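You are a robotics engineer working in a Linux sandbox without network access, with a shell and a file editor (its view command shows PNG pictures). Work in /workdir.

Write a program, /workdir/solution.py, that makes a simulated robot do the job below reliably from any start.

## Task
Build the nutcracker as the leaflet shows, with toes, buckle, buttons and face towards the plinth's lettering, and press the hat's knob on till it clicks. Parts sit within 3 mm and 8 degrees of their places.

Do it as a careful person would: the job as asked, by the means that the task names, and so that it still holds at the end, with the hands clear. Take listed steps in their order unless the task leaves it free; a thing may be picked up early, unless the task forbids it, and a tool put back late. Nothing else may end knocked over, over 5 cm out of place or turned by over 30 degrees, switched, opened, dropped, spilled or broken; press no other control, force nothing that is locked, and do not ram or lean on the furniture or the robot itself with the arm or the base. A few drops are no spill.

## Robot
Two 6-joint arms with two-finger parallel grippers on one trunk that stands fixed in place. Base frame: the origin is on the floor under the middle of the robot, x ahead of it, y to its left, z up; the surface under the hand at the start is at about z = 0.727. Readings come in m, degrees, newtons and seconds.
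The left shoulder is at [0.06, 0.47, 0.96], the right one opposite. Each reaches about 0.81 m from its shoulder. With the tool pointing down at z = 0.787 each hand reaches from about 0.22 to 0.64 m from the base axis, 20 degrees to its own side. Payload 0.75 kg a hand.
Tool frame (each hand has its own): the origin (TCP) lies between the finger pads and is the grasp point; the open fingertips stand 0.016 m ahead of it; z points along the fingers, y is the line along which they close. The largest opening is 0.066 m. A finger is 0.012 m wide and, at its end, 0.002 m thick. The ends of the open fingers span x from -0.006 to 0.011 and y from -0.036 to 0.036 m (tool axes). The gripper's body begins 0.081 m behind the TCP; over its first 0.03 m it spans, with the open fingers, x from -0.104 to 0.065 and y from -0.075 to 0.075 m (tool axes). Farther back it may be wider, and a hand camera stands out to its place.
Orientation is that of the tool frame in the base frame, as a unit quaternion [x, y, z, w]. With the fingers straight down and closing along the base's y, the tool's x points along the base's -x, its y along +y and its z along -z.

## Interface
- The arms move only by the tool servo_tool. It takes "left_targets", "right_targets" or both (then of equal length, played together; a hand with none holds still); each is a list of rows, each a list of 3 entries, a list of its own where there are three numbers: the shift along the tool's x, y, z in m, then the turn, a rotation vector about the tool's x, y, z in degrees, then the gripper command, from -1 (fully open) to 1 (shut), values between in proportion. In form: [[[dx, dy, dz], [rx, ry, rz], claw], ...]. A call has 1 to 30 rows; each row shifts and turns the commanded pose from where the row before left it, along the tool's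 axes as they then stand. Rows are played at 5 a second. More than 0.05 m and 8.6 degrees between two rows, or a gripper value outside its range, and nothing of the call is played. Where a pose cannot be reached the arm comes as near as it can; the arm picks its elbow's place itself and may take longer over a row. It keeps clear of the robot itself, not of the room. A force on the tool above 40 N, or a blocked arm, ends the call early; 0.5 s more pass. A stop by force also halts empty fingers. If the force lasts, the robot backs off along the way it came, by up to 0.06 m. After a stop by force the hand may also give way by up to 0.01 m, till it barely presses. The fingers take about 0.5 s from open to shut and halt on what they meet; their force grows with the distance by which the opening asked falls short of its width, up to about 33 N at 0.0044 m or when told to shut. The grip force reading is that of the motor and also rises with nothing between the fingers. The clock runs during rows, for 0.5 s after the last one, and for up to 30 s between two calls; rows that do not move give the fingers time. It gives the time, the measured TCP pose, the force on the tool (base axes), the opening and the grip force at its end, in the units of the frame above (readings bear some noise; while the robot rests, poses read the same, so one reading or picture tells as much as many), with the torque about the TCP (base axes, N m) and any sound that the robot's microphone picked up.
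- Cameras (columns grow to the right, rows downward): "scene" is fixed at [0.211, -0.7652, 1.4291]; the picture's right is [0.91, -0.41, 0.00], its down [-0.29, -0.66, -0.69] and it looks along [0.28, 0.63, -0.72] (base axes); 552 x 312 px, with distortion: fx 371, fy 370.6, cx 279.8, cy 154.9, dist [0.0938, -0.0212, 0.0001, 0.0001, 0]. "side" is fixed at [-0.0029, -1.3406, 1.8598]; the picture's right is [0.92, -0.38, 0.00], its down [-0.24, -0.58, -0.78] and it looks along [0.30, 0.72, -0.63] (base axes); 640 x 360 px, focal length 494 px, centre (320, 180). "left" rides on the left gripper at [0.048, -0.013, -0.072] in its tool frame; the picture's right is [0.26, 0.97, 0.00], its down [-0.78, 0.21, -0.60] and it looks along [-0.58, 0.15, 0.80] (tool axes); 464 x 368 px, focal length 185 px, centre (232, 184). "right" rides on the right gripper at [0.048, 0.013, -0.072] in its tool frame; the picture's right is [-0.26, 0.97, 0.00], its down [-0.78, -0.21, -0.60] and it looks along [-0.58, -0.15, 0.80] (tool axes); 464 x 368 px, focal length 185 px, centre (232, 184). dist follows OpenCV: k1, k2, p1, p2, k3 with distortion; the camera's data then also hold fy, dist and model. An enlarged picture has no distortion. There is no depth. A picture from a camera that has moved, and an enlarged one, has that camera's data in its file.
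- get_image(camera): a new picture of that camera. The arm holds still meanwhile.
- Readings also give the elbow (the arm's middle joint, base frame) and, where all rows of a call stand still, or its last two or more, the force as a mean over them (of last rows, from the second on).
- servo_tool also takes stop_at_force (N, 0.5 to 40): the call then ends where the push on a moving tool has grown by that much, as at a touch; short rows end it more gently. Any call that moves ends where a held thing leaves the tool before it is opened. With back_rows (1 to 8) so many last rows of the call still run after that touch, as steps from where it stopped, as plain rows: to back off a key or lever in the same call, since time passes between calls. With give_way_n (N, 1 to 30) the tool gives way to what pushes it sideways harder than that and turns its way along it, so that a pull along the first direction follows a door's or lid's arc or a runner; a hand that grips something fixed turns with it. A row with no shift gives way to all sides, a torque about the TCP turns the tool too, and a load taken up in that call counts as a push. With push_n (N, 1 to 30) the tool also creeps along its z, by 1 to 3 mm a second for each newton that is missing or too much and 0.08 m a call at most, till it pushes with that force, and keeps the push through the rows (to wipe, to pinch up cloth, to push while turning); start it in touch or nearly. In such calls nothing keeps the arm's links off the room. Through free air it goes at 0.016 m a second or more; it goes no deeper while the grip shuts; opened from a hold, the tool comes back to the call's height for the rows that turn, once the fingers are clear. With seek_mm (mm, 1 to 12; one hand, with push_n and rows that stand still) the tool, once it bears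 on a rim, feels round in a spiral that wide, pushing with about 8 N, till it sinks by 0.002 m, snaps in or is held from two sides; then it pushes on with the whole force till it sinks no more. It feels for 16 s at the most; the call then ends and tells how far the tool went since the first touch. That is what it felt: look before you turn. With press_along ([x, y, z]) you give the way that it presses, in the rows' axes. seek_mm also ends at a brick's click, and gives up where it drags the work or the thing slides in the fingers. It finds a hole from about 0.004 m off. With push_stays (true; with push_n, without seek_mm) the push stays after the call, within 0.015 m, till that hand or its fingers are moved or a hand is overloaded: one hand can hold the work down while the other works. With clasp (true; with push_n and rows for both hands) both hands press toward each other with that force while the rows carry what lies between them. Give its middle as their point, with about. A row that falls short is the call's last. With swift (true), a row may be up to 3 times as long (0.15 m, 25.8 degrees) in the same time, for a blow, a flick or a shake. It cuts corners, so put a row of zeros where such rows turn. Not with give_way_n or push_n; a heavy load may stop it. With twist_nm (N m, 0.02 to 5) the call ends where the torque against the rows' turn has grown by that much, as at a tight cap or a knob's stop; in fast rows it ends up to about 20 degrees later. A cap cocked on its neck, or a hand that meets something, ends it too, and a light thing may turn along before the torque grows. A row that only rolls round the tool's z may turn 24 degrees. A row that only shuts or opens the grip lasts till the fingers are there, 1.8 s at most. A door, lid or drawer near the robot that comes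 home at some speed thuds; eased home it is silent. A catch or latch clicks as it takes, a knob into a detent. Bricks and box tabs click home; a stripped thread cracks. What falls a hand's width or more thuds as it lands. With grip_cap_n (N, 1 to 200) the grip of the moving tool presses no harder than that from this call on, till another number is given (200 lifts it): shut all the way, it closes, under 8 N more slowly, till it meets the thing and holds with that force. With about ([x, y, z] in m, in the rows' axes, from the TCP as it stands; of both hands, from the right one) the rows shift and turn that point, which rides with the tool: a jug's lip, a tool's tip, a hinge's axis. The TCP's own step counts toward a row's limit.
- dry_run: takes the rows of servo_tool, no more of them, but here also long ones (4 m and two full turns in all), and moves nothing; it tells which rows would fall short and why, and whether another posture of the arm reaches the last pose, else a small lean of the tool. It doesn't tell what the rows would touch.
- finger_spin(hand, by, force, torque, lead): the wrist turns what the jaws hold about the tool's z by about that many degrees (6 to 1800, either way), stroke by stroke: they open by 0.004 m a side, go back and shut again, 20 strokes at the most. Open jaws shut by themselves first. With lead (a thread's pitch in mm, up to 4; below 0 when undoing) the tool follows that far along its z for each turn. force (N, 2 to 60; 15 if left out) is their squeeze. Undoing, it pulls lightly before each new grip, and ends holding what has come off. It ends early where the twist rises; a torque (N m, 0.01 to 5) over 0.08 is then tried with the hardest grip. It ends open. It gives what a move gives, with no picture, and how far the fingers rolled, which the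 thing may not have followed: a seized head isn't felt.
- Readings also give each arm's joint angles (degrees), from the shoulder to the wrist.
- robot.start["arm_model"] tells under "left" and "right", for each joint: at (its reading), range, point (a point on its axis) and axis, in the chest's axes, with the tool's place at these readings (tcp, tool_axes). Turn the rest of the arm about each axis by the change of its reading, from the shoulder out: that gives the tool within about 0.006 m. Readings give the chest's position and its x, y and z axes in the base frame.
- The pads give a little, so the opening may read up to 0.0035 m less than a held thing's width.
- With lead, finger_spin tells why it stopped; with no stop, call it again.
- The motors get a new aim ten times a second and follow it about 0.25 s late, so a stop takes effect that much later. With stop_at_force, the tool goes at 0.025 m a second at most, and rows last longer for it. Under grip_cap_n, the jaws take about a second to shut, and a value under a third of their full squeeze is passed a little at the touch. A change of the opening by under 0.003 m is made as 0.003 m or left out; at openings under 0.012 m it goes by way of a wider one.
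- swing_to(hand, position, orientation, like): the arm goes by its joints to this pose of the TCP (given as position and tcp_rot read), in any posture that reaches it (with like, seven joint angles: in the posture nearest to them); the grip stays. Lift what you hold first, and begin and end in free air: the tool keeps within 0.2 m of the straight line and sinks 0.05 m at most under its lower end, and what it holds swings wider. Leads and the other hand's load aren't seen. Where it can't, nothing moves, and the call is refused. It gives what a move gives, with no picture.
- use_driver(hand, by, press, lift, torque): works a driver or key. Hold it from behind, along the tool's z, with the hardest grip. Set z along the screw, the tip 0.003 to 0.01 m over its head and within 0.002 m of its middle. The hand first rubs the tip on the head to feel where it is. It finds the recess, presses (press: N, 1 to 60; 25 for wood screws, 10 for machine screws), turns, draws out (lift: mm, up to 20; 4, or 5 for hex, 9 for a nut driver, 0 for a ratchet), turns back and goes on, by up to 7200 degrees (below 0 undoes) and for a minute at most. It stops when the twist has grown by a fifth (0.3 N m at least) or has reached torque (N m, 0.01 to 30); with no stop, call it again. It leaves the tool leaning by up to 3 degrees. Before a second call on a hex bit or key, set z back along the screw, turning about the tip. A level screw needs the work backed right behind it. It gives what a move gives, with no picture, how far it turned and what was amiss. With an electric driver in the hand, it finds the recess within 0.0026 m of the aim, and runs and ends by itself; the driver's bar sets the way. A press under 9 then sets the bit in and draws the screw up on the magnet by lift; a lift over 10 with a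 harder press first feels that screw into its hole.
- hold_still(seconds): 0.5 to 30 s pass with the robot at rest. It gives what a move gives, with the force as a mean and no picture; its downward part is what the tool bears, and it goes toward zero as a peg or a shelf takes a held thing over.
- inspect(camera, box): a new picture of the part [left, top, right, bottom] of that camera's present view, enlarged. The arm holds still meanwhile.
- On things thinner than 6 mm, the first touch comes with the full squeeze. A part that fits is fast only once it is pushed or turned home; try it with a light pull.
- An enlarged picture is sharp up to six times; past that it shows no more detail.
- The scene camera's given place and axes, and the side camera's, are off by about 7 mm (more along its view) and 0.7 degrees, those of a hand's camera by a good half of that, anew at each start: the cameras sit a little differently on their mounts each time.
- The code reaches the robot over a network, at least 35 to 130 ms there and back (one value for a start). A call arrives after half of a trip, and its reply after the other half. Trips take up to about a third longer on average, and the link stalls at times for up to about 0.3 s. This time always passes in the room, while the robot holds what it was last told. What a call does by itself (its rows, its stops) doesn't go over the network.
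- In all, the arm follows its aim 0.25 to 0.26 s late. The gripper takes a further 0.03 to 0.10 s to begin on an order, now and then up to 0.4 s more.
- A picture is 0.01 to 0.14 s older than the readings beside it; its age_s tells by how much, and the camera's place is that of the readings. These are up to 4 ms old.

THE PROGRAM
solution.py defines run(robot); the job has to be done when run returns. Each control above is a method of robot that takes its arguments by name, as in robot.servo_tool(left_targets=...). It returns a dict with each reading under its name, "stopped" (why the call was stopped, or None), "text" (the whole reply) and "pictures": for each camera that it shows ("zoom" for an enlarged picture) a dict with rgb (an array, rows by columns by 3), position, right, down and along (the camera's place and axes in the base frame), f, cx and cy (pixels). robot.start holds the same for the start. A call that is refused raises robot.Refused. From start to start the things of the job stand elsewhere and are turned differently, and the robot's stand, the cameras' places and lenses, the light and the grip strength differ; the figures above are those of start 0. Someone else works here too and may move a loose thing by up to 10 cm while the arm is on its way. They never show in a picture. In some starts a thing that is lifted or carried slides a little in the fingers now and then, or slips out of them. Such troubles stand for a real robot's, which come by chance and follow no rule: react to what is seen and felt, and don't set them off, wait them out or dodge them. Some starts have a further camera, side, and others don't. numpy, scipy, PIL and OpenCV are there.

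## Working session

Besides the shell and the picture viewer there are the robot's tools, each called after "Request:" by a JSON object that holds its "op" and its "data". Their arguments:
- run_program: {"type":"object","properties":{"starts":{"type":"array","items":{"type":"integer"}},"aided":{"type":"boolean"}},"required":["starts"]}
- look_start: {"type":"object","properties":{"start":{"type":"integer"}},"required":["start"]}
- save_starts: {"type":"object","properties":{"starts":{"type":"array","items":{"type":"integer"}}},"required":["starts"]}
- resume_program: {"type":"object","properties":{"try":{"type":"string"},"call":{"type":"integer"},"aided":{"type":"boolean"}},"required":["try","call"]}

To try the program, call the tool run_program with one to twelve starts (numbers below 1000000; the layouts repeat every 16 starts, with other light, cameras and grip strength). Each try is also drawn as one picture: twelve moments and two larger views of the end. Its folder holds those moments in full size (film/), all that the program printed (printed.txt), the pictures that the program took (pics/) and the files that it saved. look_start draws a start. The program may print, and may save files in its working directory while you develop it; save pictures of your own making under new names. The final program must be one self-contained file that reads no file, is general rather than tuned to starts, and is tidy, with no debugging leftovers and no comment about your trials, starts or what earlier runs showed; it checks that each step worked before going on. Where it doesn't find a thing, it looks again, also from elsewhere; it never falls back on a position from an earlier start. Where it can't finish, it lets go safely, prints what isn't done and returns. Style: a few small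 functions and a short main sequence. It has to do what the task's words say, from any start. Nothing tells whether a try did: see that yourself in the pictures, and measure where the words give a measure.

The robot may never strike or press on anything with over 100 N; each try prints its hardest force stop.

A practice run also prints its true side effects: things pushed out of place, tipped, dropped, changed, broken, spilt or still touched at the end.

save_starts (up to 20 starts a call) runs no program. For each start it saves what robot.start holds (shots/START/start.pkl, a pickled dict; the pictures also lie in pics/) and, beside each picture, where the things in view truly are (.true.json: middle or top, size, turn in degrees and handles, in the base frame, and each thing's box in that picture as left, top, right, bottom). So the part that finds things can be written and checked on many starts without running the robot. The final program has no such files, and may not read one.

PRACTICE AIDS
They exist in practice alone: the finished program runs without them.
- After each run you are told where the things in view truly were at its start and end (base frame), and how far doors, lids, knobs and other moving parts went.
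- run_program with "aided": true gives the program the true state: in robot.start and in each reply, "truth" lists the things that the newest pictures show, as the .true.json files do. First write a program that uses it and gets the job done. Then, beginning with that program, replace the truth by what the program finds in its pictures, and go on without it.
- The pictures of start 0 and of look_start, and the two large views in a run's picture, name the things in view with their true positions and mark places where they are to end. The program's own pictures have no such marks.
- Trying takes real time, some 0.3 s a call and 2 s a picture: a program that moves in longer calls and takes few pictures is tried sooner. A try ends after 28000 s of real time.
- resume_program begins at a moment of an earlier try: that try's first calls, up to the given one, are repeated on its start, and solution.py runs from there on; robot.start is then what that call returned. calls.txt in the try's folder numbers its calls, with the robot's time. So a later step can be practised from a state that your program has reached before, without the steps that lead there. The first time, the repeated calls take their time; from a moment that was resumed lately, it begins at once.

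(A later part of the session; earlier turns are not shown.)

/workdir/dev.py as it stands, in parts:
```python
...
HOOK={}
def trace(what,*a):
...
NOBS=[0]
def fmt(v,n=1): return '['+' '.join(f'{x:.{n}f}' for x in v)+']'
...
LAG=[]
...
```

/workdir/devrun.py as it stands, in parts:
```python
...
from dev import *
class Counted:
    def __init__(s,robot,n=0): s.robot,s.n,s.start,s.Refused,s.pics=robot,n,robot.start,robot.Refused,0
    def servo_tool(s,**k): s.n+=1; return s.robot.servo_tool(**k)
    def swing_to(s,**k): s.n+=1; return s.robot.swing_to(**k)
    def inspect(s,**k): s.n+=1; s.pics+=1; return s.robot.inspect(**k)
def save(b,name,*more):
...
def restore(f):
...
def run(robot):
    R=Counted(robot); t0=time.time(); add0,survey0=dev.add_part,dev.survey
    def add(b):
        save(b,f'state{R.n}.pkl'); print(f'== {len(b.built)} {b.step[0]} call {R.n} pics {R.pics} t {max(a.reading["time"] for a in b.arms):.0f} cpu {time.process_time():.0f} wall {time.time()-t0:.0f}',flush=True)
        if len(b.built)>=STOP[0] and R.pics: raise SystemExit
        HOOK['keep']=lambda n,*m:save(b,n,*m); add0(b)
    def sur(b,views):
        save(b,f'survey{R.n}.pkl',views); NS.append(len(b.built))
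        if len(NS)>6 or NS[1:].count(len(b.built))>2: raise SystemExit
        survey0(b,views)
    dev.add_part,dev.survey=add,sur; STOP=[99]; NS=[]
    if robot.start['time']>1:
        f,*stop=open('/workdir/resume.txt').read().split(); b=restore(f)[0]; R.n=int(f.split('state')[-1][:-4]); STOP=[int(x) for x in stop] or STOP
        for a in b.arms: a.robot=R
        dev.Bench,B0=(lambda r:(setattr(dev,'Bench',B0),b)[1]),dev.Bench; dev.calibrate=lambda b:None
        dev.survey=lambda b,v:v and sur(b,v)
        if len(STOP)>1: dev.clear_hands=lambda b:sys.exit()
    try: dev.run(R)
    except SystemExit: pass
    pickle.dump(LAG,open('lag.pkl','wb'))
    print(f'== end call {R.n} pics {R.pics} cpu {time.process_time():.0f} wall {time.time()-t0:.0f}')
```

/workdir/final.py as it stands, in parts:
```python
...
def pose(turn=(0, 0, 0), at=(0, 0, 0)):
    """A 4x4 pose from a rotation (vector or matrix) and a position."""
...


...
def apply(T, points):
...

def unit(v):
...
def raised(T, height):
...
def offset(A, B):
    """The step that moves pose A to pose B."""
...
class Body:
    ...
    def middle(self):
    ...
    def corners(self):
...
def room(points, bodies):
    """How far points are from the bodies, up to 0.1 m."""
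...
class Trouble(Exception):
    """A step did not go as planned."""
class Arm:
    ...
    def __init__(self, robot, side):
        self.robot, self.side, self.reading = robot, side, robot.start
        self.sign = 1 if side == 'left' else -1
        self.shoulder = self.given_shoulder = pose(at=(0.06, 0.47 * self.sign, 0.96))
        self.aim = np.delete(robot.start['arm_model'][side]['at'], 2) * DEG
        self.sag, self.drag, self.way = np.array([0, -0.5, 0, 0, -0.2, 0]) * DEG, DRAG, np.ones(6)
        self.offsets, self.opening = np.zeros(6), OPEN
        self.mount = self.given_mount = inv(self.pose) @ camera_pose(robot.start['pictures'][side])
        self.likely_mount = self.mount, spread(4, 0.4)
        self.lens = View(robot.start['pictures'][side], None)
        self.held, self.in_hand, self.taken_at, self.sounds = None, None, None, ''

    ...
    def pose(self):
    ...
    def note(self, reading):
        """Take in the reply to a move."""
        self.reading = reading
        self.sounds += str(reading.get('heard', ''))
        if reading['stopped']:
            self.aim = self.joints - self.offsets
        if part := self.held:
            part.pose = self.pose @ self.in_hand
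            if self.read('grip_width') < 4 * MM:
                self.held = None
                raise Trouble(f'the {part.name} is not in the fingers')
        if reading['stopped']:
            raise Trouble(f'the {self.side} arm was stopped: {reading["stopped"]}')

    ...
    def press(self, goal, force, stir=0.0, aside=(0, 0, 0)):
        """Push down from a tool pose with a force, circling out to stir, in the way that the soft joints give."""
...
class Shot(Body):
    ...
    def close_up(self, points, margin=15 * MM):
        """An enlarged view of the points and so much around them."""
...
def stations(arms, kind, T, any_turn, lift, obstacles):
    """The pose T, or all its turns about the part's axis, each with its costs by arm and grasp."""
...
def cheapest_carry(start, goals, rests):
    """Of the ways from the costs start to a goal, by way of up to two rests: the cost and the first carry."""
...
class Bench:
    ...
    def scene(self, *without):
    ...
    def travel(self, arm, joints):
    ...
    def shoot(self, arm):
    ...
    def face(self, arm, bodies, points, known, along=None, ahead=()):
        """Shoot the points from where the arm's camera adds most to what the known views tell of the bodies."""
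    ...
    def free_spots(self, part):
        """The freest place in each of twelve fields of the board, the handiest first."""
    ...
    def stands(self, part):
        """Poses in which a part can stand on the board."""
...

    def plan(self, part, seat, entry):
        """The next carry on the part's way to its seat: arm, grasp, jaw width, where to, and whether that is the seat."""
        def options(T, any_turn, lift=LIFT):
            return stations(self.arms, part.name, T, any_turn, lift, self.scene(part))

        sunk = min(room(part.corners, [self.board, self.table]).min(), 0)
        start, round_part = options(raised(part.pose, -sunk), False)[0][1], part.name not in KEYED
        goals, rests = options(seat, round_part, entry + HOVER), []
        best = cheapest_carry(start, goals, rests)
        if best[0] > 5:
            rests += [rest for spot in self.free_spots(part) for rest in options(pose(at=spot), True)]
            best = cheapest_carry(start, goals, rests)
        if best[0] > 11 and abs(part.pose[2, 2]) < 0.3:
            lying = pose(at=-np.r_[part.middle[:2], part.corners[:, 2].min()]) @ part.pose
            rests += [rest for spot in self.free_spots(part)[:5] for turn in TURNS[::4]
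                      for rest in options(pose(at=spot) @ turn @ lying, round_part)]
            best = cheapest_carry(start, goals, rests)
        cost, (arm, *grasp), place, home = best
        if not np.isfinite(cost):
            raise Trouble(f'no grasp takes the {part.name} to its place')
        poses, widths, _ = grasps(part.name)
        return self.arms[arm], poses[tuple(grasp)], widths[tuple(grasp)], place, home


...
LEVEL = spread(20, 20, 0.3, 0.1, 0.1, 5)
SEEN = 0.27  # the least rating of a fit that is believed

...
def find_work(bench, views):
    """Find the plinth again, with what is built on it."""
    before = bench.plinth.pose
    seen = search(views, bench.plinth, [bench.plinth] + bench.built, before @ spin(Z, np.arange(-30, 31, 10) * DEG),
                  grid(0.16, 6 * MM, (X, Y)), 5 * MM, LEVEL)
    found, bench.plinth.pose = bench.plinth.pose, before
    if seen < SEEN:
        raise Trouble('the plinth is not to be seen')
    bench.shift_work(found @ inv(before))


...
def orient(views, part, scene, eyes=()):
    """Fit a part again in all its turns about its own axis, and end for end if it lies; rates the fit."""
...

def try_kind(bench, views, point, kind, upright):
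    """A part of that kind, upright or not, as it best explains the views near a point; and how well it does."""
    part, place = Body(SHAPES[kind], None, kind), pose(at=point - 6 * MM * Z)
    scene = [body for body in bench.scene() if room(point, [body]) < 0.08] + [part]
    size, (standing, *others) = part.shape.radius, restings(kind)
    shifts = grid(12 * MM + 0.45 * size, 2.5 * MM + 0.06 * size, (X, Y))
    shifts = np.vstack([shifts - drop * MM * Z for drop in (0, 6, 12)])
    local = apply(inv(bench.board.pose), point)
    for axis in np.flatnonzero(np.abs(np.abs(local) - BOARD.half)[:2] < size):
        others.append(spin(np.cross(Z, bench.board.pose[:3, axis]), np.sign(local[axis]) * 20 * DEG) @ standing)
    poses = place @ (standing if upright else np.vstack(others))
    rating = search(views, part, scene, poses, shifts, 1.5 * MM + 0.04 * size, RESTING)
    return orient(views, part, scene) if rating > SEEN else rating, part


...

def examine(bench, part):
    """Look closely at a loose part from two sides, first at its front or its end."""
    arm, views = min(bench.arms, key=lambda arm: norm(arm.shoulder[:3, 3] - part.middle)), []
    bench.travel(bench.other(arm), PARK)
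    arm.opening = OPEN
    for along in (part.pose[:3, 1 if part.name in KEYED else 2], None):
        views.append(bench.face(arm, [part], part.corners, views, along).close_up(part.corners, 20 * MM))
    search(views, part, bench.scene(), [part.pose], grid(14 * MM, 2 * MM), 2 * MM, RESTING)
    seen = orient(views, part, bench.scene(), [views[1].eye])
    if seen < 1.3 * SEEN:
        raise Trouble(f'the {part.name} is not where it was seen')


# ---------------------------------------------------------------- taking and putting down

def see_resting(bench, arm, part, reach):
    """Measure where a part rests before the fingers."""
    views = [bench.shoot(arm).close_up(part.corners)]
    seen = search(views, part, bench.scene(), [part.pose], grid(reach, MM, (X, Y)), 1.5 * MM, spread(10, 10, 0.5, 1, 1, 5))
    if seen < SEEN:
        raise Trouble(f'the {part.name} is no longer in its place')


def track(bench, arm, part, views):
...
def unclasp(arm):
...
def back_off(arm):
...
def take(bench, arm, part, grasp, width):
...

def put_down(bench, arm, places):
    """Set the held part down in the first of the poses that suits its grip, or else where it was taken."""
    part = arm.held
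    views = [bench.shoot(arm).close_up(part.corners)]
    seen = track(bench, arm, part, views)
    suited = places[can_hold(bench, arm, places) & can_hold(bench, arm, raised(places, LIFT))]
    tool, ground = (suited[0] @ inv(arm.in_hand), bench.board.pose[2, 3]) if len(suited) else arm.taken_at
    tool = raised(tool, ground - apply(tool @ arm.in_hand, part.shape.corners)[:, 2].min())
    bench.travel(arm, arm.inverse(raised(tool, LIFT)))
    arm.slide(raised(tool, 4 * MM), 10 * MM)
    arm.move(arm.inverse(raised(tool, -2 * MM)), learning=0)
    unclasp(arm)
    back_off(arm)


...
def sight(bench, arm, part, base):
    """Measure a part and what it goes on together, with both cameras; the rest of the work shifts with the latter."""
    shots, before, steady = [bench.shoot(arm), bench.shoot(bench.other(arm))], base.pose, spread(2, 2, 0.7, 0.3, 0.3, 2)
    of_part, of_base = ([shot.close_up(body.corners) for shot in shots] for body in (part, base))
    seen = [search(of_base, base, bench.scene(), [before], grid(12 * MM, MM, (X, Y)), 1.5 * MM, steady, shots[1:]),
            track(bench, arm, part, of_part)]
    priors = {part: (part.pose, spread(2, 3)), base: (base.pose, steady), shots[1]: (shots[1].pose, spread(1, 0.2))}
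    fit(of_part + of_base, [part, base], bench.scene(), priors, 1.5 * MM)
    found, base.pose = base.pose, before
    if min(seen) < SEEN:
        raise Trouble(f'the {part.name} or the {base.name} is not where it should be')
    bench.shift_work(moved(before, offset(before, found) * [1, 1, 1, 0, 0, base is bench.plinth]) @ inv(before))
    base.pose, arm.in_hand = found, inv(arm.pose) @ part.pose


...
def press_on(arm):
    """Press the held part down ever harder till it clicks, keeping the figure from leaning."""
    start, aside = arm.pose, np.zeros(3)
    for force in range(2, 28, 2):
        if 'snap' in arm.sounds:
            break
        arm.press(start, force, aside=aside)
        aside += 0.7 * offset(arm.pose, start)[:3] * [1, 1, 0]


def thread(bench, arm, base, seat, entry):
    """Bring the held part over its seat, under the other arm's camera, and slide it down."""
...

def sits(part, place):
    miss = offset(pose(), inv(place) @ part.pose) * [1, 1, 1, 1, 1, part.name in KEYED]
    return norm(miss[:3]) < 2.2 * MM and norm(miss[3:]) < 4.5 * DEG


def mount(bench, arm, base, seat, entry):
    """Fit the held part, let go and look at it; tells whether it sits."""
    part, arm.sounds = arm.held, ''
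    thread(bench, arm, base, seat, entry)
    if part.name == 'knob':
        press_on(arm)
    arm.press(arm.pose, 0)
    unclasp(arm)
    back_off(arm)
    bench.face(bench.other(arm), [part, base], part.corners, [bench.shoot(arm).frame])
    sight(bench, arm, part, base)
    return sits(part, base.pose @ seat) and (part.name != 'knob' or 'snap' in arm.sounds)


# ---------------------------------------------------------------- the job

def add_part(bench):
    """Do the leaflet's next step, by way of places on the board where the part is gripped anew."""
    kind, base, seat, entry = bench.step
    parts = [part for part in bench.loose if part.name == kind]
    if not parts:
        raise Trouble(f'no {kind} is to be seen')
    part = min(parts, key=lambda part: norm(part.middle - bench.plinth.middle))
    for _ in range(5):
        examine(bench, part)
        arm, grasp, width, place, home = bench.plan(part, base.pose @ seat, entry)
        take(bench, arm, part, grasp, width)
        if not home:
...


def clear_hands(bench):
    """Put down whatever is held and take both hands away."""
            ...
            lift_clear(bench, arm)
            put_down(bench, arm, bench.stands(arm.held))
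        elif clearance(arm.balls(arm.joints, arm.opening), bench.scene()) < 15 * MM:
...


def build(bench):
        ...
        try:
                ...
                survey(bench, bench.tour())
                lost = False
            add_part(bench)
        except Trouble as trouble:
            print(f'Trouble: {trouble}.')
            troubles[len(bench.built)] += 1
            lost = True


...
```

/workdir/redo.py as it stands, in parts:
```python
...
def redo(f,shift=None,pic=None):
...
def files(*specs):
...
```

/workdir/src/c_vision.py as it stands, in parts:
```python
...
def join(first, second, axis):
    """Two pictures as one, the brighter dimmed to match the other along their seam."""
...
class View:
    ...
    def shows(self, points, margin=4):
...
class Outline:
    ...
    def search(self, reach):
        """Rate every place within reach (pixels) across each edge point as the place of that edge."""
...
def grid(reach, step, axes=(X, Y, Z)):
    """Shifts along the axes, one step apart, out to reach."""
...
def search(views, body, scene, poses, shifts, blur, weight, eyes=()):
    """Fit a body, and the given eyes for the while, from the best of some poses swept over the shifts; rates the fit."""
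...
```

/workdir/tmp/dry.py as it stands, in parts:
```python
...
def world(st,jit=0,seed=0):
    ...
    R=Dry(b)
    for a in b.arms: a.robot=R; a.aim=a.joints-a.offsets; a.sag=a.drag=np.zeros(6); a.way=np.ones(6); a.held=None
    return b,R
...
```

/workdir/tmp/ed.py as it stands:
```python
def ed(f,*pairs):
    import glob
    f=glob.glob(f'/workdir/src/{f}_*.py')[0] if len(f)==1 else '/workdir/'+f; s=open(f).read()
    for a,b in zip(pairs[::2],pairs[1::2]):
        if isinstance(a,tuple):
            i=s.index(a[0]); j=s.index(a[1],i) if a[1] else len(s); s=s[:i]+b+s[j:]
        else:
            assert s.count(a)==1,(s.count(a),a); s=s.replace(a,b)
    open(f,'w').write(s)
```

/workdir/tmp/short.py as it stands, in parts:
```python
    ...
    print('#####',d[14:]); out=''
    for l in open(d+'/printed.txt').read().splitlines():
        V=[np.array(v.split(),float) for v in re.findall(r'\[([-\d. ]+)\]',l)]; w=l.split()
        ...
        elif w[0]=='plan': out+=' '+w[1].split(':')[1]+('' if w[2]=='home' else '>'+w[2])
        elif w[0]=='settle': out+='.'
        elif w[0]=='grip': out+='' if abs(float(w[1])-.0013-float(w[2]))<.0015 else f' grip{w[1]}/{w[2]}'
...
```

```bash
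cd /workdir && ./py - <<'EOF'
import sys; sys.path.insert(0,'tmp')
from ed import ed
ed('h',"def try_kind(bench, views, point, kind, upright):","def try_kind(bench, views, point, kind, upright, reach=12 * MM):",
"grid(12 * MM + 0.45 * size,","grid(reach + 0.45 * size,",
"    return orient(views, part, scene) if rating > SEEN else rating, part\n","""    rating = orient(views, part, scene) if rating > SEEN else rating
    sunk = room(part.corners, [bench.board, bench.table]) < -3 * MM
    return rating * (1 - sunk.mean()) ** 2, part
""",
('def examine',None),'''def examine(bench, part):
    """Look closely at a loose part from two sides, first at its front or its end; gives the arm that looks."""
    arm, views, point = min(bench.arms, key=lambda arm: norm(arm.shoulder[:3, 3] - part.middle)), [], part.middle
    bench.travel(bench.other(arm), PARK)
    arm.opening = OPEN
    for along in (part.pose[:3, 1 if part.name in KEYED else 2], None):
        views.append(bench.face(arm, [part], part.corners, views, along).close_up(part.corners, 35 * MM))
    before = part.pose  #DEV
    search(views, part, bench.scene(), [part.pose], grid(14 * MM, 2 * MM), 2 * MM, RESTING)
    seen = orient(views, part, bench.scene(), [views[1].eye])
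    if seen < 2 * SEEN:  # it may have rolled or fallen over
        point[2] = bench.board.pose[2, 3] + 6 * MM
        bench.loose.remove(part)
        for rating, other in [try_kind(bench, views, point, part.name, upright, 40 * MM) for upright in (True, False)]:
            trace('other', seen, rating)  #DEV
            if rating > seen + 0.1:
                seen, part.pose = rating, other.pose
        bench.loose.append(part)
    trace('observe', 'examine', views, bench.scene(), [part], [before], [seen])  #DEV
    if seen < SEEN:
        raise Trouble(f'the {part.name} is not where it was seen')
    return arm
''',
"SEEN = 0.27  # the least rating of a fit that is believed","SEEN, STILL_THERE = 0.27, 0.17  # the least ratings at which a find, and a fit where a thing was left, are believed")
ed('i',"    if seen < SEEN:","    if seen < STILL_THERE:","min(seen) < SEEN","min(seen) < STILL_THERE",
"if 'snap' in arm.sounds:","if arm.heard_click:",
('def sits',None),'''def mount(bench, arm, base, seat, entry):
    """Fit the held part and let go of it."""
    thread(bench, arm, base, seat, entry)
    if arm.held.name == 'knob':
        press_on(arm)
    arm.press(arm.pose, 0)
    unclasp(arm)
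    back_off(arm)


def sits(bench, arm, part):
    """Whether a part, which that arm's camera faces, is in the place that the leaflet's next step shows."""
    _, base, seat, _ = bench.step
    if norm(offset(base.pose @ seat, part.pose)[:3]) > 10 * MM:
        return False
    bench.face(bench.other(arm), [part, base], part.corners, [bench.shoot(arm).frame])
    sight(bench, arm, part, base)
    miss = offset(pose(), inv(base.pose @ seat) @ part.pose) * [1, 1, 1, 1, 1, part.name in KEYED]
    trace('SITS', part.name, fmt(miss * np.repeat([1000, 57.3], 3)))  #DEV
    if part.name == 'knob':
        return any(arm.heard_click for arm in bench.arms)
    return norm(miss[:3]) < 2.2 * MM and norm(miss[3:]) < 5 * DEG
''',
"    miss = offset(pose(), inv(base.pose @ seat) @ part.pose) * [1, 1, 1, 1, 1, part.name in KEYED]\n    trace('SITS', part.name, fmt(miss * np.repeat([1000, 57.3], 3)))",
"    miss = inv(base.pose @ seat) @ part.pose\n    turn = norm(offset(pose(), miss)[3:]) if part.name in KEYED else norm(miss[:3, 2] - Z)\n    trace('SITS', part.name, fmt([*miss[:3, 3] * 1000, turn / DEG]))",
"norm(miss[:3]) < 2.2 * MM and norm(miss[3:]) < 5 * DEG","norm(miss[:3, 3]) < 2.2 * MM and turn < 5 * DEG")
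ed('d',"self.taken_at, self.sounds = None, None, None, ''","self.taken_at, self.heard_click = None, None, None, False",
"self.sounds += str(reading.get('heard', ''))","self.heard_click |= 'snap' in str(reading.get('heard'))")
ed('f',('    def plan(','        cost, (arm'),'''    def plan(self, part, seat=None, entry=0):
        """The next carry of a part toward its seat, or else a free place: arm, grasp, width, place, whether the last."""
        def options(places, any_turn, lift=LIFT):
            return [each for T in places for each in stations(self.arms, part.name, T, any_turn, lift, self.scene(part))]

        spots, round_part, rests = [pose(at=spot) for spot in self.free_spots(part)], part.name not in KEYED, []
        sunk = min(room(part.corners, [self.board, self.table]).min(), 0)
        start = options([raised(part.pose, -sunk)], False)[0][1]
        goals = options(spots[:4], True) if seat is None else options([seat], round_part, entry + HOVER)
        best = cheapest_carry(start, goals, rests)
        if best[0] > 5:
            rests += options(spots, True)
            best = cheapest_carry(start, goals, rests)
        if best[0] > 11 and abs(part.pose[2, 2]) < 0.3:
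            lying = pose(at=-np.r_[part.middle[:2], part.corners[:, 2].min()]) @ part.pose
            rests += options([spot @ turn @ lying for spot in spots[:5] for turn in TURNS[::4]], round_part)
            best = cheapest_carry(start, goals, rests)
''')
ed('j',('def add_part','def clear_hands'),'''def set_aside(bench, part):
    """Bring a part to a free place on the board."""
    examine(bench, part)
    arm, grasp, width, place, _ = bench.plan(part)
    take(bench, arm, part, grasp, width)
    put_down(bench, arm, place)


def add_part(bench):
    """Do the leaflet's next step, if need be by way of places on the board where the part is gripped anew."""
    kind, base, seat, entry = bench.step
    parts = [part for part in bench.loose if part.name == kind]
    if not parts:
        raise Trouble(f'no {kind} is to be seen')
    part = min(parts, key=lambda part: norm(part.middle - bench.plinth.middle))
    for _ in range(5):
        if sits(bench, examine(bench, part), part):
            break
        arm, grasp, width, place, last = bench.plan(part, base.pose @ seat, entry)
        take(bench, arm, part, grasp, width)
        if last:
            mount(bench, arm, base, inv(base.pose) @ place, entry)
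        else:
            put_down(bench, arm, place)
        if sits(bench, arm, part):
            break
    else:
        raise Trouble(f'the {kind} keeps ending up badly')
    bench.loose.remove(part)
    bench.built.append(part)


''',"put_down(bench, arm, bench.stands(arm.held))","put_down(bench, arm)",
"""                lost = False
""","""                lost = False
            elif not bench.built:  # a part that leans on the robot's stand could slide under it
                for part in [part for part in bench.loose if room(part.corners, [STAND]).min() < 8 * MM]:
                    set_aside(bench, part)
""")
ed('i','def put_down(bench, arm, places):\n    """Set the held part down in the first of the poses that suits its grip, or else where it was taken."""\n    part = arm.held\n',
'def put_down(bench, arm, *wanted):\n    """Set the held part down as its grip allows: in the wanted pose, in a free place, or where it was taken."""\n    part, places = arm.held, np.array([*wanted, *bench.stands(arm.held)])\n')
ed('tmp/dry.py',"a.held=None","a.held=None; a.heard_click=False")
ed('tmp/short.py',"        elif w[0]=='settle'","        elif w[0]=='other': out+=f' o{w[2][2:4]}'\n        elif w[0]=='settle'")
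ed('devrun.py',"        survey0(b,views)","        HOOK['keep']=lambda n,*m:save(b,n,*m); survey0(b,views)")
EOF
./py tmp/dry.py 4; ./py redo.py 029_start56:19,21 026:25 | cut -c1-150
./py - <<'EOF'
from redo import *
R={}; rng=np.random.default_rng(0)
for f in list(files('026','029'))[::2]:
    b,what,views,bodies,before=restore(f)
    if what=='examine': continue
    w,names,seen,*_=redo(f,np.r_[unit(rng.normal(0,1,2))*.03,0,0,0,0]); R.setdefault(names[0],[]).append(int(seen[0]*100))
print(R)
EOF
```

```text
4 L4: drum:L40f(3.7)> | t1039 n598 low-0 cpu39
other 0.007 0.19
other 0.19 0.324
029_start56/obs019 examine leg:0.32[-22.7 -47.4 -38.8 15.2 -77.1 11.4] alt1.00 
other 0.403 0.05
other 0.403 0.063
029_start56/obs021 examine leg:0.40[-11.1 38.6 -4.7 9.7 15.1 175.8] alt0.99 
other 0.514 0.496
other 0.514 0.248
026_start4/obs025 examine skirt:0.51[-0.0 -0.1 -0.1 0.1 -0.6 0.8] alt0.81 
{'boot': [2, 4, 8, 5, 2, 4, 5, 6, 7, 16], 'leg': [7, 13, 4, 12, 5, 7], 'skirt': [2, 15], 'chest': [15, 4], 'arm': [4, 11, 1, 4], 'head': [7, 15], 'hat': [5, 9], 'knob': [6, 6], 'drum': [3, 4, 3]}
```

```bash
cd /workdir && ./py - <<'EOF'
import sys; sys.path.insert(0,'tmp')
from ed import ed
ed('h',"0.27, 0.17","0.27, 0.2")
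ed('devrun.py',"s.pics+=1; return s.robot.inspect(**k)","s.pics+=1; r=s.robot.inspect(**k); TRUTH.append((NOBS[0]+1,s.n,r.get('truth'))); return r",
"class Counted:","""TRUTH=[]
def verdict(things):
    P=[t for t in things if 'plinth' in t['name']][0]; T=pose(Z*P['yaw']*DEG,P['centre'])@pose(at=-.0625*Z); base={'plinth':pose()}; out=[]; ok=True
    for k,on,seat,e in STEPS:
        S=base[on]@pose(at=np.array(seat)*MM); base.setdefault(k,S); m=apply(T@S,SHAPES[k].middle)
        t=min([t for t in things if t['name'].endswith(k)],key=lambda t:norm(t['centre']-m),default=None)
        if t is None: out.append(k+'?'); continue
        d=norm(t['centre']-m)*1000; y=(t['yaw']-P['yaw']+180)%360-180 if k in KEYED else 0; ok&=d<3 and abs(y)<8 and t['tilt']<8
        out.append(f'{k[:2]}{d:.0f}'+f'/{y:+.0f}'*(k in KEYED)+f't{t["tilt"]}'*(t['tilt']>1))
    return ('OK ' if ok else 'FAIL ')+' '.join(out)
class Counted:""",
"    R=Counted(robot);","    out,sys.stdout=sys.stdout,open('log.txt','w')\n    R=Counted(robot);",
"    pickle.dump(LAG,open('lag.pkl','wb'))\n","""    except Exception:
        import traceback; traceback.print_exc(file=out); print('CRASH')
    pickle.dump((LAG,TRUTH),open('lag.pkl','wb'))
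    if 'truth' in robot.start: print('VERDICT',verdict(sum((robot.get_image(camera=c)['truth'] for c in ('scene','left','right')),[])))
""","wall {time.time()-t0:.0f}')\n","wall {time.time()-t0:.0f} mem {__import__(\"resource\").getrusage(0).ru_maxrss>>10}',flush=True); sys.stdout=out\n")
ed('tmp/short.py',"open(d+'/printed.txt')","open((glob.glob(d+'/log.txt')+[d+'/printed.txt'])[0])")
EOF
tail -5 devrun.py; ./py -c "import devrun"
```

```text
    except Exception:
        import traceback; traceback.print_exc(file=out); print('CRASH')
    pickle.dump((LAG,TRUTH),open('lag.pkl','wb'))
    if 'truth' in robot.start: print('VERDICT',verdict(sum((robot.get_image(camera=c)['truth'] for c in ('scene','left','right')),[])))
    print(f'== end call {R.n} pics {R.pics} cpu {time.process_time():.0f} wall {time.time()-t0:.0f} mem {__import__("resource").getrusage(0).ru_maxrss>>10}',flush=True); sys.stdout=out
```

Request:
{"op": "run_program", "data": {"starts": [34,37,45,46,47,42], "aided": true}}

```text
start 34: the program ran to its end; ended at 2000 s after 1325 calls; force stops 0; side effects: none; picture: runs/030_start34/film.png
truly, at the start (base frame, m): green plinth middle [0.492, 0.085, 0.795], turned -1.0 degrees; black boot middle [0.425, 0.37, 0.754], turned -121.0 degrees; white leg middle [0.485, 0.276, 0.753], turned -97.0 degrees; black boot middle [0.284, 0.11, 0.732], turned -100.0 degrees; white leg middle [0.358, 0.208, 0.753], turned -107.0 degrees; belted coat skirt middle [0.634, 0.454, 0.746], turned 21.0 degrees; red chest middle [0.572, -0.097, 0.766], turned 108.0 degrees; red arm middle [0.29, -0.224, 0.76], turned 25.0 degrees; red arm middle [0.522, -0.254, 0.76], turned 115.0 degrees; painted head middle [0.471, -0.084, 0.759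], turned 15.0 degrees; tall black hat middle [0.302, -0.017, 0.757], turned 160.0 degrees; blue drum middle [0.563, 0.47, 0.739], turned 161.0 degrees; gold hat knob middle [0.359, -0.068, 0.741], turned 174.0 degrees; grey project board middle [0.467, 0.127, 0.727], turned -97.0 degrees
truly, at the end (base frame, m): green plinth middle [0.493, 0.083, 0.795], turned -1.0 degrees; black boot middle [0.507, 0.085, 0.783], turned -1.0 degrees; white leg middle [0.507, 0.092, 0.824], turned -3.0 degrees; black boot middle [0.479, 0.085, 0.783], turned -6.0 degrees; white leg middle [0.479, 0.093, 0.824], turned -18.0 degrees; belted coat skirt middle [0.493, 0.093, 0.862], turned 0.0 degrees; red chest middle [0.493, 0.093, 0.902], turned 0.0 degrees; red arm middle [0.532, 0.093, 0.9], turned -18.0 degrees; red arm middle [0.454, 0.093, 0.9], turned -146.0 degrees; painted head middle [0.494, 0.09, 0.949], turned -2.0 degrees; tall black hat middle [0.494, 0.093, 0.99], turned -134.0 degrees; blue drum middle [0.548, 0.057, 0.773], turned 20.0 degrees; gold hat knob middle [0.494, 0.093, 1.018], turned -114.0 degrees

start 37: the program ran to its end; ended at 2107 s after 1386 calls; force stops 0; side effects: none; picture: runs/030_start37/film.png
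truly, at the start (base frame, m): green plinth middle [0.471, -0.029, 0.802], turned -122.0 degrees; black boot middle [0.589, 0.09, 0.76], turned -115.0 degrees; white leg middle [0.513, 0.114, 0.76], turned -36.0 degrees; black boot middle [0.408, 0.124, 0.76], turned -178.0 degrees; white leg middle [0.481, 0.321, 0.738], turned -126.0 degrees; belted coat skirt middle [0.692, 0.092, 0.757], turned 11.0 degrees; red chest middle [0.437, -0.191, 0.773], turned -122.0 degrees; red arm middle [0.26, -0.345, 0.766], turned -152.0 degrees; red arm middle [0.391, -0.39, 0.766], turned 71.0 degrees; painted head middle [0.573, -0.252, 0.746], turned 62.0 degrees; tall black hat middle [0.284, -0.103, 0.764], turned -167.0 degrees; blue drum middle [0.662, 0.28, 0.744], turned -36.0 degrees; gold hat knob middle [0.361, -0.025, 0.747], turned 43.0 degrees; grey project board middle [0.471, -0.029, 0.733], turned -122.0 degrees; nutcracker leaflet middle [0.733, -0.276, 0.86], turned -109.0 degrees
truly, at the end (base frame, m): green plinth middle [0.475, -0.027, 0.802], turned -121.0 degrees; black boot middle [0.47, -0.041, 0.79], turned -121.0 degrees; white leg middle [0.491, -0.02, 0.831], turned -41.0 degrees; black boot middle [0.484, -0.017, 0.79], turned -117.0 degrees; white leg middle [0.477, -0.045, 0.831], turned -158.0 degrees; belted coat skirt middle [0.484, -0.032, 0.869], turned -121.0 degrees; red chest middle [0.484, -0.032, 0.909], turned -120.0 degrees; red arm middle [0.464, -0.066, 0.907], turned -2.0 degrees; red arm middle [0.503, 0.001, 0.907], turned 30.0 degrees; painted head middle [0.481, -0.031, 0.956], turned -118.0 degrees; tall black hat middle [0.484, -0.032, 0.997], turned 134.0 degrees; blue drum middle [0.426, -0.062, 0.779], turned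 -32.0 degrees; gold hat knob middle [0.484, -0.032, 1.025], turned -90.0 degrees

start 45: the program ran to its end; ended at 1136 s after 728 calls; force stops 0; side effects: none; picture: runs/030_start45/film.png
truly, at the start (base frame, m): green plinth middle [0.446, 0.041, 0.806], turned -168.0 degrees; black boot middle [0.583, 0.083, 0.764], turned 136.0 degrees; white leg middle [0.483, 0.151, 0.763], turned -83.0 degrees; black boot middle [0.462, 0.232, 0.764], turned -63.0 degrees; white leg middle [0.299, 0.172, 0.742], turned -87.0 degrees; belted coat skirt middle [0.642, -0.004, 0.761], turned 5.0 degrees; red chest middle [0.625, -0.204, 0.777], turned -94.0 degrees; red arm middle [0.637, -0.371, 0.77], turned 139.0 degrees; red arm middle [0.485, -0.287, 0.774], turned -83.0 degrees; painted head middle [0.501, -0.095, 0.769], turned 92.0 degrees; tall black hat middle [0.414, -0.226, 0.768], turned -172.0 degrees; blue drum middle [0.569, 0.327, 0.761], turned -132.0 degrees; gold hat knob middle [0.547, -0.192, 0.751], turned -148.0 degrees; grey project board middle [0.502, 0.003, 0.737], turned -83.0 degrees
truly, at the end (base frame, m): green plinth middle [0.447, 0.04, 0.806], turned -169.0 degrees; black boot middle [0.461, 0.04, 0.794], turned -166.0 degrees; white leg middle [0.463, 0.033, 0.835], turned -1.0 degrees; black boot middle [0.435, 0.035, 0.794], turned -172.0 degrees; white leg middle [0.436, 0.027, 0.835], turned -174.0 degrees; belted coat skirt middle [0.699, 0.055, 0.749], turned 155.0 degrees; red chest middle [0.625, -0.204, 0.777], turned -94.0 degrees; red arm middle [0.637, -0.371, 0.77], turned 139.0 degrees; red arm middle [0.485, -0.287, 0.774], turned -83.0 degrees; painted head middle [0.501, -0.095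, 0.769], turned 92.0 degrees; tall black hat middle [0.414, -0.226, 0.768], turned -172.0 degrees; blue drum middle [0.569, 0.327, 0.761], turned -132.0 degrees; gold hat knob middle [0.546, -0.192, 0.751], turned 152.0 degrees; grey project board middle [0.503, 0.003, 0.737], turned -83.0 degrees

start 46: the program ran to its end; ended at 1658 s after 1093 calls; force stops 0; side effects: none; picture: runs/030_start46/film.png
truly, at the start (base frame, m): green plinth middle [0.444, 0.111, 0.805], turned 83.0 degrees; black boot middle [0.394, 0.321, 0.763], turned -150.0 degrees; white leg middle [0.391, 0.251, 0.762], turned 38.0 degrees; black boot middle [0.279, 0.094, 0.763], turned -60.0 degrees; white leg middle [0.21, 0.297, 0.741], turned -93.0 degrees; belted coat skirt middle [0.471, 0.314, 0.76], turned 17.0 degrees; red chest middle [0.491, -0.1, 0.776], turned -7.0 degrees; red arm middle [0.485, -0.279, 0.769], turned -35.0 degrees; red arm middle [0.584, -0.244, 0.769], turned -140.0 degrees; painted head middle [0.63, 0.069, 0.75], turned 104.0 degrees; tall black hat middle [0.329, -0.051, 0.767], turned 84.0 degrees; blue drum middle [0.364, 0.449, 0.746], turned 7.0 degrees; gold hat knob middle [0.38, -0.045, 0.75], turned -27.0 degrees; grey project board middle [0.413, 0.089, 0.736], turned -83.0 degrees
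truly, at the end (base frame, m): green plinth middle [0.445, 0.11, 0.805], turned 82.0 degrees; black boot middle [0.444, 0.124, 0.793], turned 83.0 degrees; white leg middle [0.433, 0.097, 0.834], turned -110.0 degrees; black boot middle [0.44, 0.097, 0.793], turned 83.0 degrees; white leg middle [0.437, 0.126, 0.834], turned -174.0 degrees; belted coat skirt middle [0.435, 0.112, 0.872], turned 82.0 degrees; red chest middle [0.435, 0.112, 0.912], turned 81.0 degrees; red arm middle [0.441, 0.15, 0.91], turned -12.0 degrees; red arm middle [0.429, 0.073, 0.91], turned -71.0 degrees; painted head middle [0.438, 0.111, 0.959], turned 78.0 degrees; tall black hat middle [0.435, 0.112, 1.0], turned 104.0 degrees; blue drum middle [0.477, 0.161, 0.782], turned -157.0 degrees; gold hat knob middle [0.435, 0.112, 1.028], turned -99.0 degrees

start 47: the program ran to its end; ended at 1916 s after 1300 calls; force stops 0; side effects: none; picture: runs/030_start47/film.png
truly, at the start (base frame, m): green plinth middle [0.448, 0.098, 0.811], turned 113.0 degrees; black boot middle [0.294, 0.168, 0.747], turned -74.0 degrees; white leg middle [0.464, 0.247, 0.768], turned -33.0 degrees; black boot middle [0.36, 0.269, 0.769], turned -16.0 degrees; white leg middle [0.295, 0.078, 0.747], turned 91.0 degrees; belted coat skirt middle [0.631, 0.07, 0.762], turned -95.0 degrees; red chest middle [0.547, -0.104, 0.782], turned -94.0 degrees; red arm middle [0.528, -0.294, 0.775], turned -152.0 degrees; red arm middle [0.402, -0.275, 0.775], turned 96.0 degrees; painted head middle [0.476, -0.117, 0.774], turned -148.0 degrees; tall black hat middle [0.338, -0.046, 0.773], turned -172.0 degrees; blue drum middle [0.592, 0.397, 0.766], turned 49.0 degrees; gold hat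 knob middle [0.494, -0.039, 0.756], turned -6.0 degrees; grey project board middle [0.472, 0.092, 0.742], turned -94.0 degrees
truly, at the end (base frame, m): green plinth middle [0.45, 0.095, 0.811], turned 113.0 degrees; black boot middle [0.453, 0.081, 0.799], turned 112.0 degrees; white leg middle [0.447, 0.078, 0.84], turned -22.0 degrees; black boot middle [0.442, 0.107, 0.799], turned 115.0 degrees; white leg middle [0.436, 0.104, 0.84], turned -8.0 degrees; belted coat skirt middle [0.441, 0.091, 0.877], turned 113.0 degrees; red chest middle [0.441, 0.091, 0.917], turned 113.0 degrees; red arm middle [0.426, 0.127, 0.916], turned -167.0 degrees; red arm middle [0.456, 0.056, 0.916], turned -170.0 degrees; painted head middle [0.444, 0.093, 0.965], turned 111.0 degrees; tall black hat middle [0.441, 0.091, 1.005], turned -159.0 degrees; blue drum middle [0.452, 0.155, 0.788], turned -86.0 degrees; gold hat knob middle [0.441, 0.091, 1.034], turned -169.0 degrees

start 42: the program ran to its end; ended at 2037 s after 1345 calls; force stops 0; side effects: none; picture: runs/030_start42/film.png
truly, at the start (base frame, m): green plinth middle [0.511, -0.048, 0.812], turned -38.0 degrees; black boot middle [0.353, -0.055, 0.771], turned -8.0 degrees; white leg middle [0.485, 0.097, 0.77], turned 111.0 degrees; black boot middle [0.299, 0.238, 0.771], turned -120.0 degrees; white leg middle [0.344, -0.141, 0.77], turned 113.0 degrees; belted coat skirt middle [0.564, 0.139, 0.767], turned -58.0 degrees; red chest middle [0.592, -0.218, 0.783], turned -82.0 degrees; red arm middle [0.572, -0.395, 0.777], turned 72.0 degrees; red arm middle [0.461, -0.331, 0.781], turned -82.0 degrees; painted head middle [0.47, -0.237, 0.776], turned 111.0 degrees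; tall black hat middle [0.383, -0.282, 0.774], turned 45.0 degrees; blue drum middle [0.412, 0.215, 0.768], turned -73.0 degrees; gold hat knob middle [0.543, -0.19, 0.758], turned 77.0 degrees; grey project board middle [0.478, -0.041, 0.744], turned -82.0 degrees
truly, at the end (base frame, m): green plinth middle [0.514, -0.045, 0.812], turned -38.0 degrees; black boot middle [0.504, -0.034, 0.801], turned -35.0 degrees; white leg middle [0.509, -0.028, 0.842], turned 74.0 degrees; black boot middle [0.526, -0.051, 0.801], turned -40.0 degrees; white leg middle [0.531, -0.045, 0.842], turned 146.0 degrees; belted coat skirt middle [0.52, -0.037, 0.879], turned -38.0 degrees; red chest middle [0.52, -0.037, 0.919], turned -36.0 degrees; red arm middle [0.551, -0.059, 0.917], turned 50.0 degrees; red arm middle [0.489, -0.014, 0.917], turned -117.0 degrees; painted head middle [0.518, -0.039, 0.966], turned -36.0 degrees; tall black hat middle [0.52, -0.037, 1.007], turned -41.0 degrees; blue drum middle [0.542, -0.098, 0.79], turned -178.0 degrees; gold hat knob middle [0.52, -0.037, 1.035], turned -100.0 degrees
```

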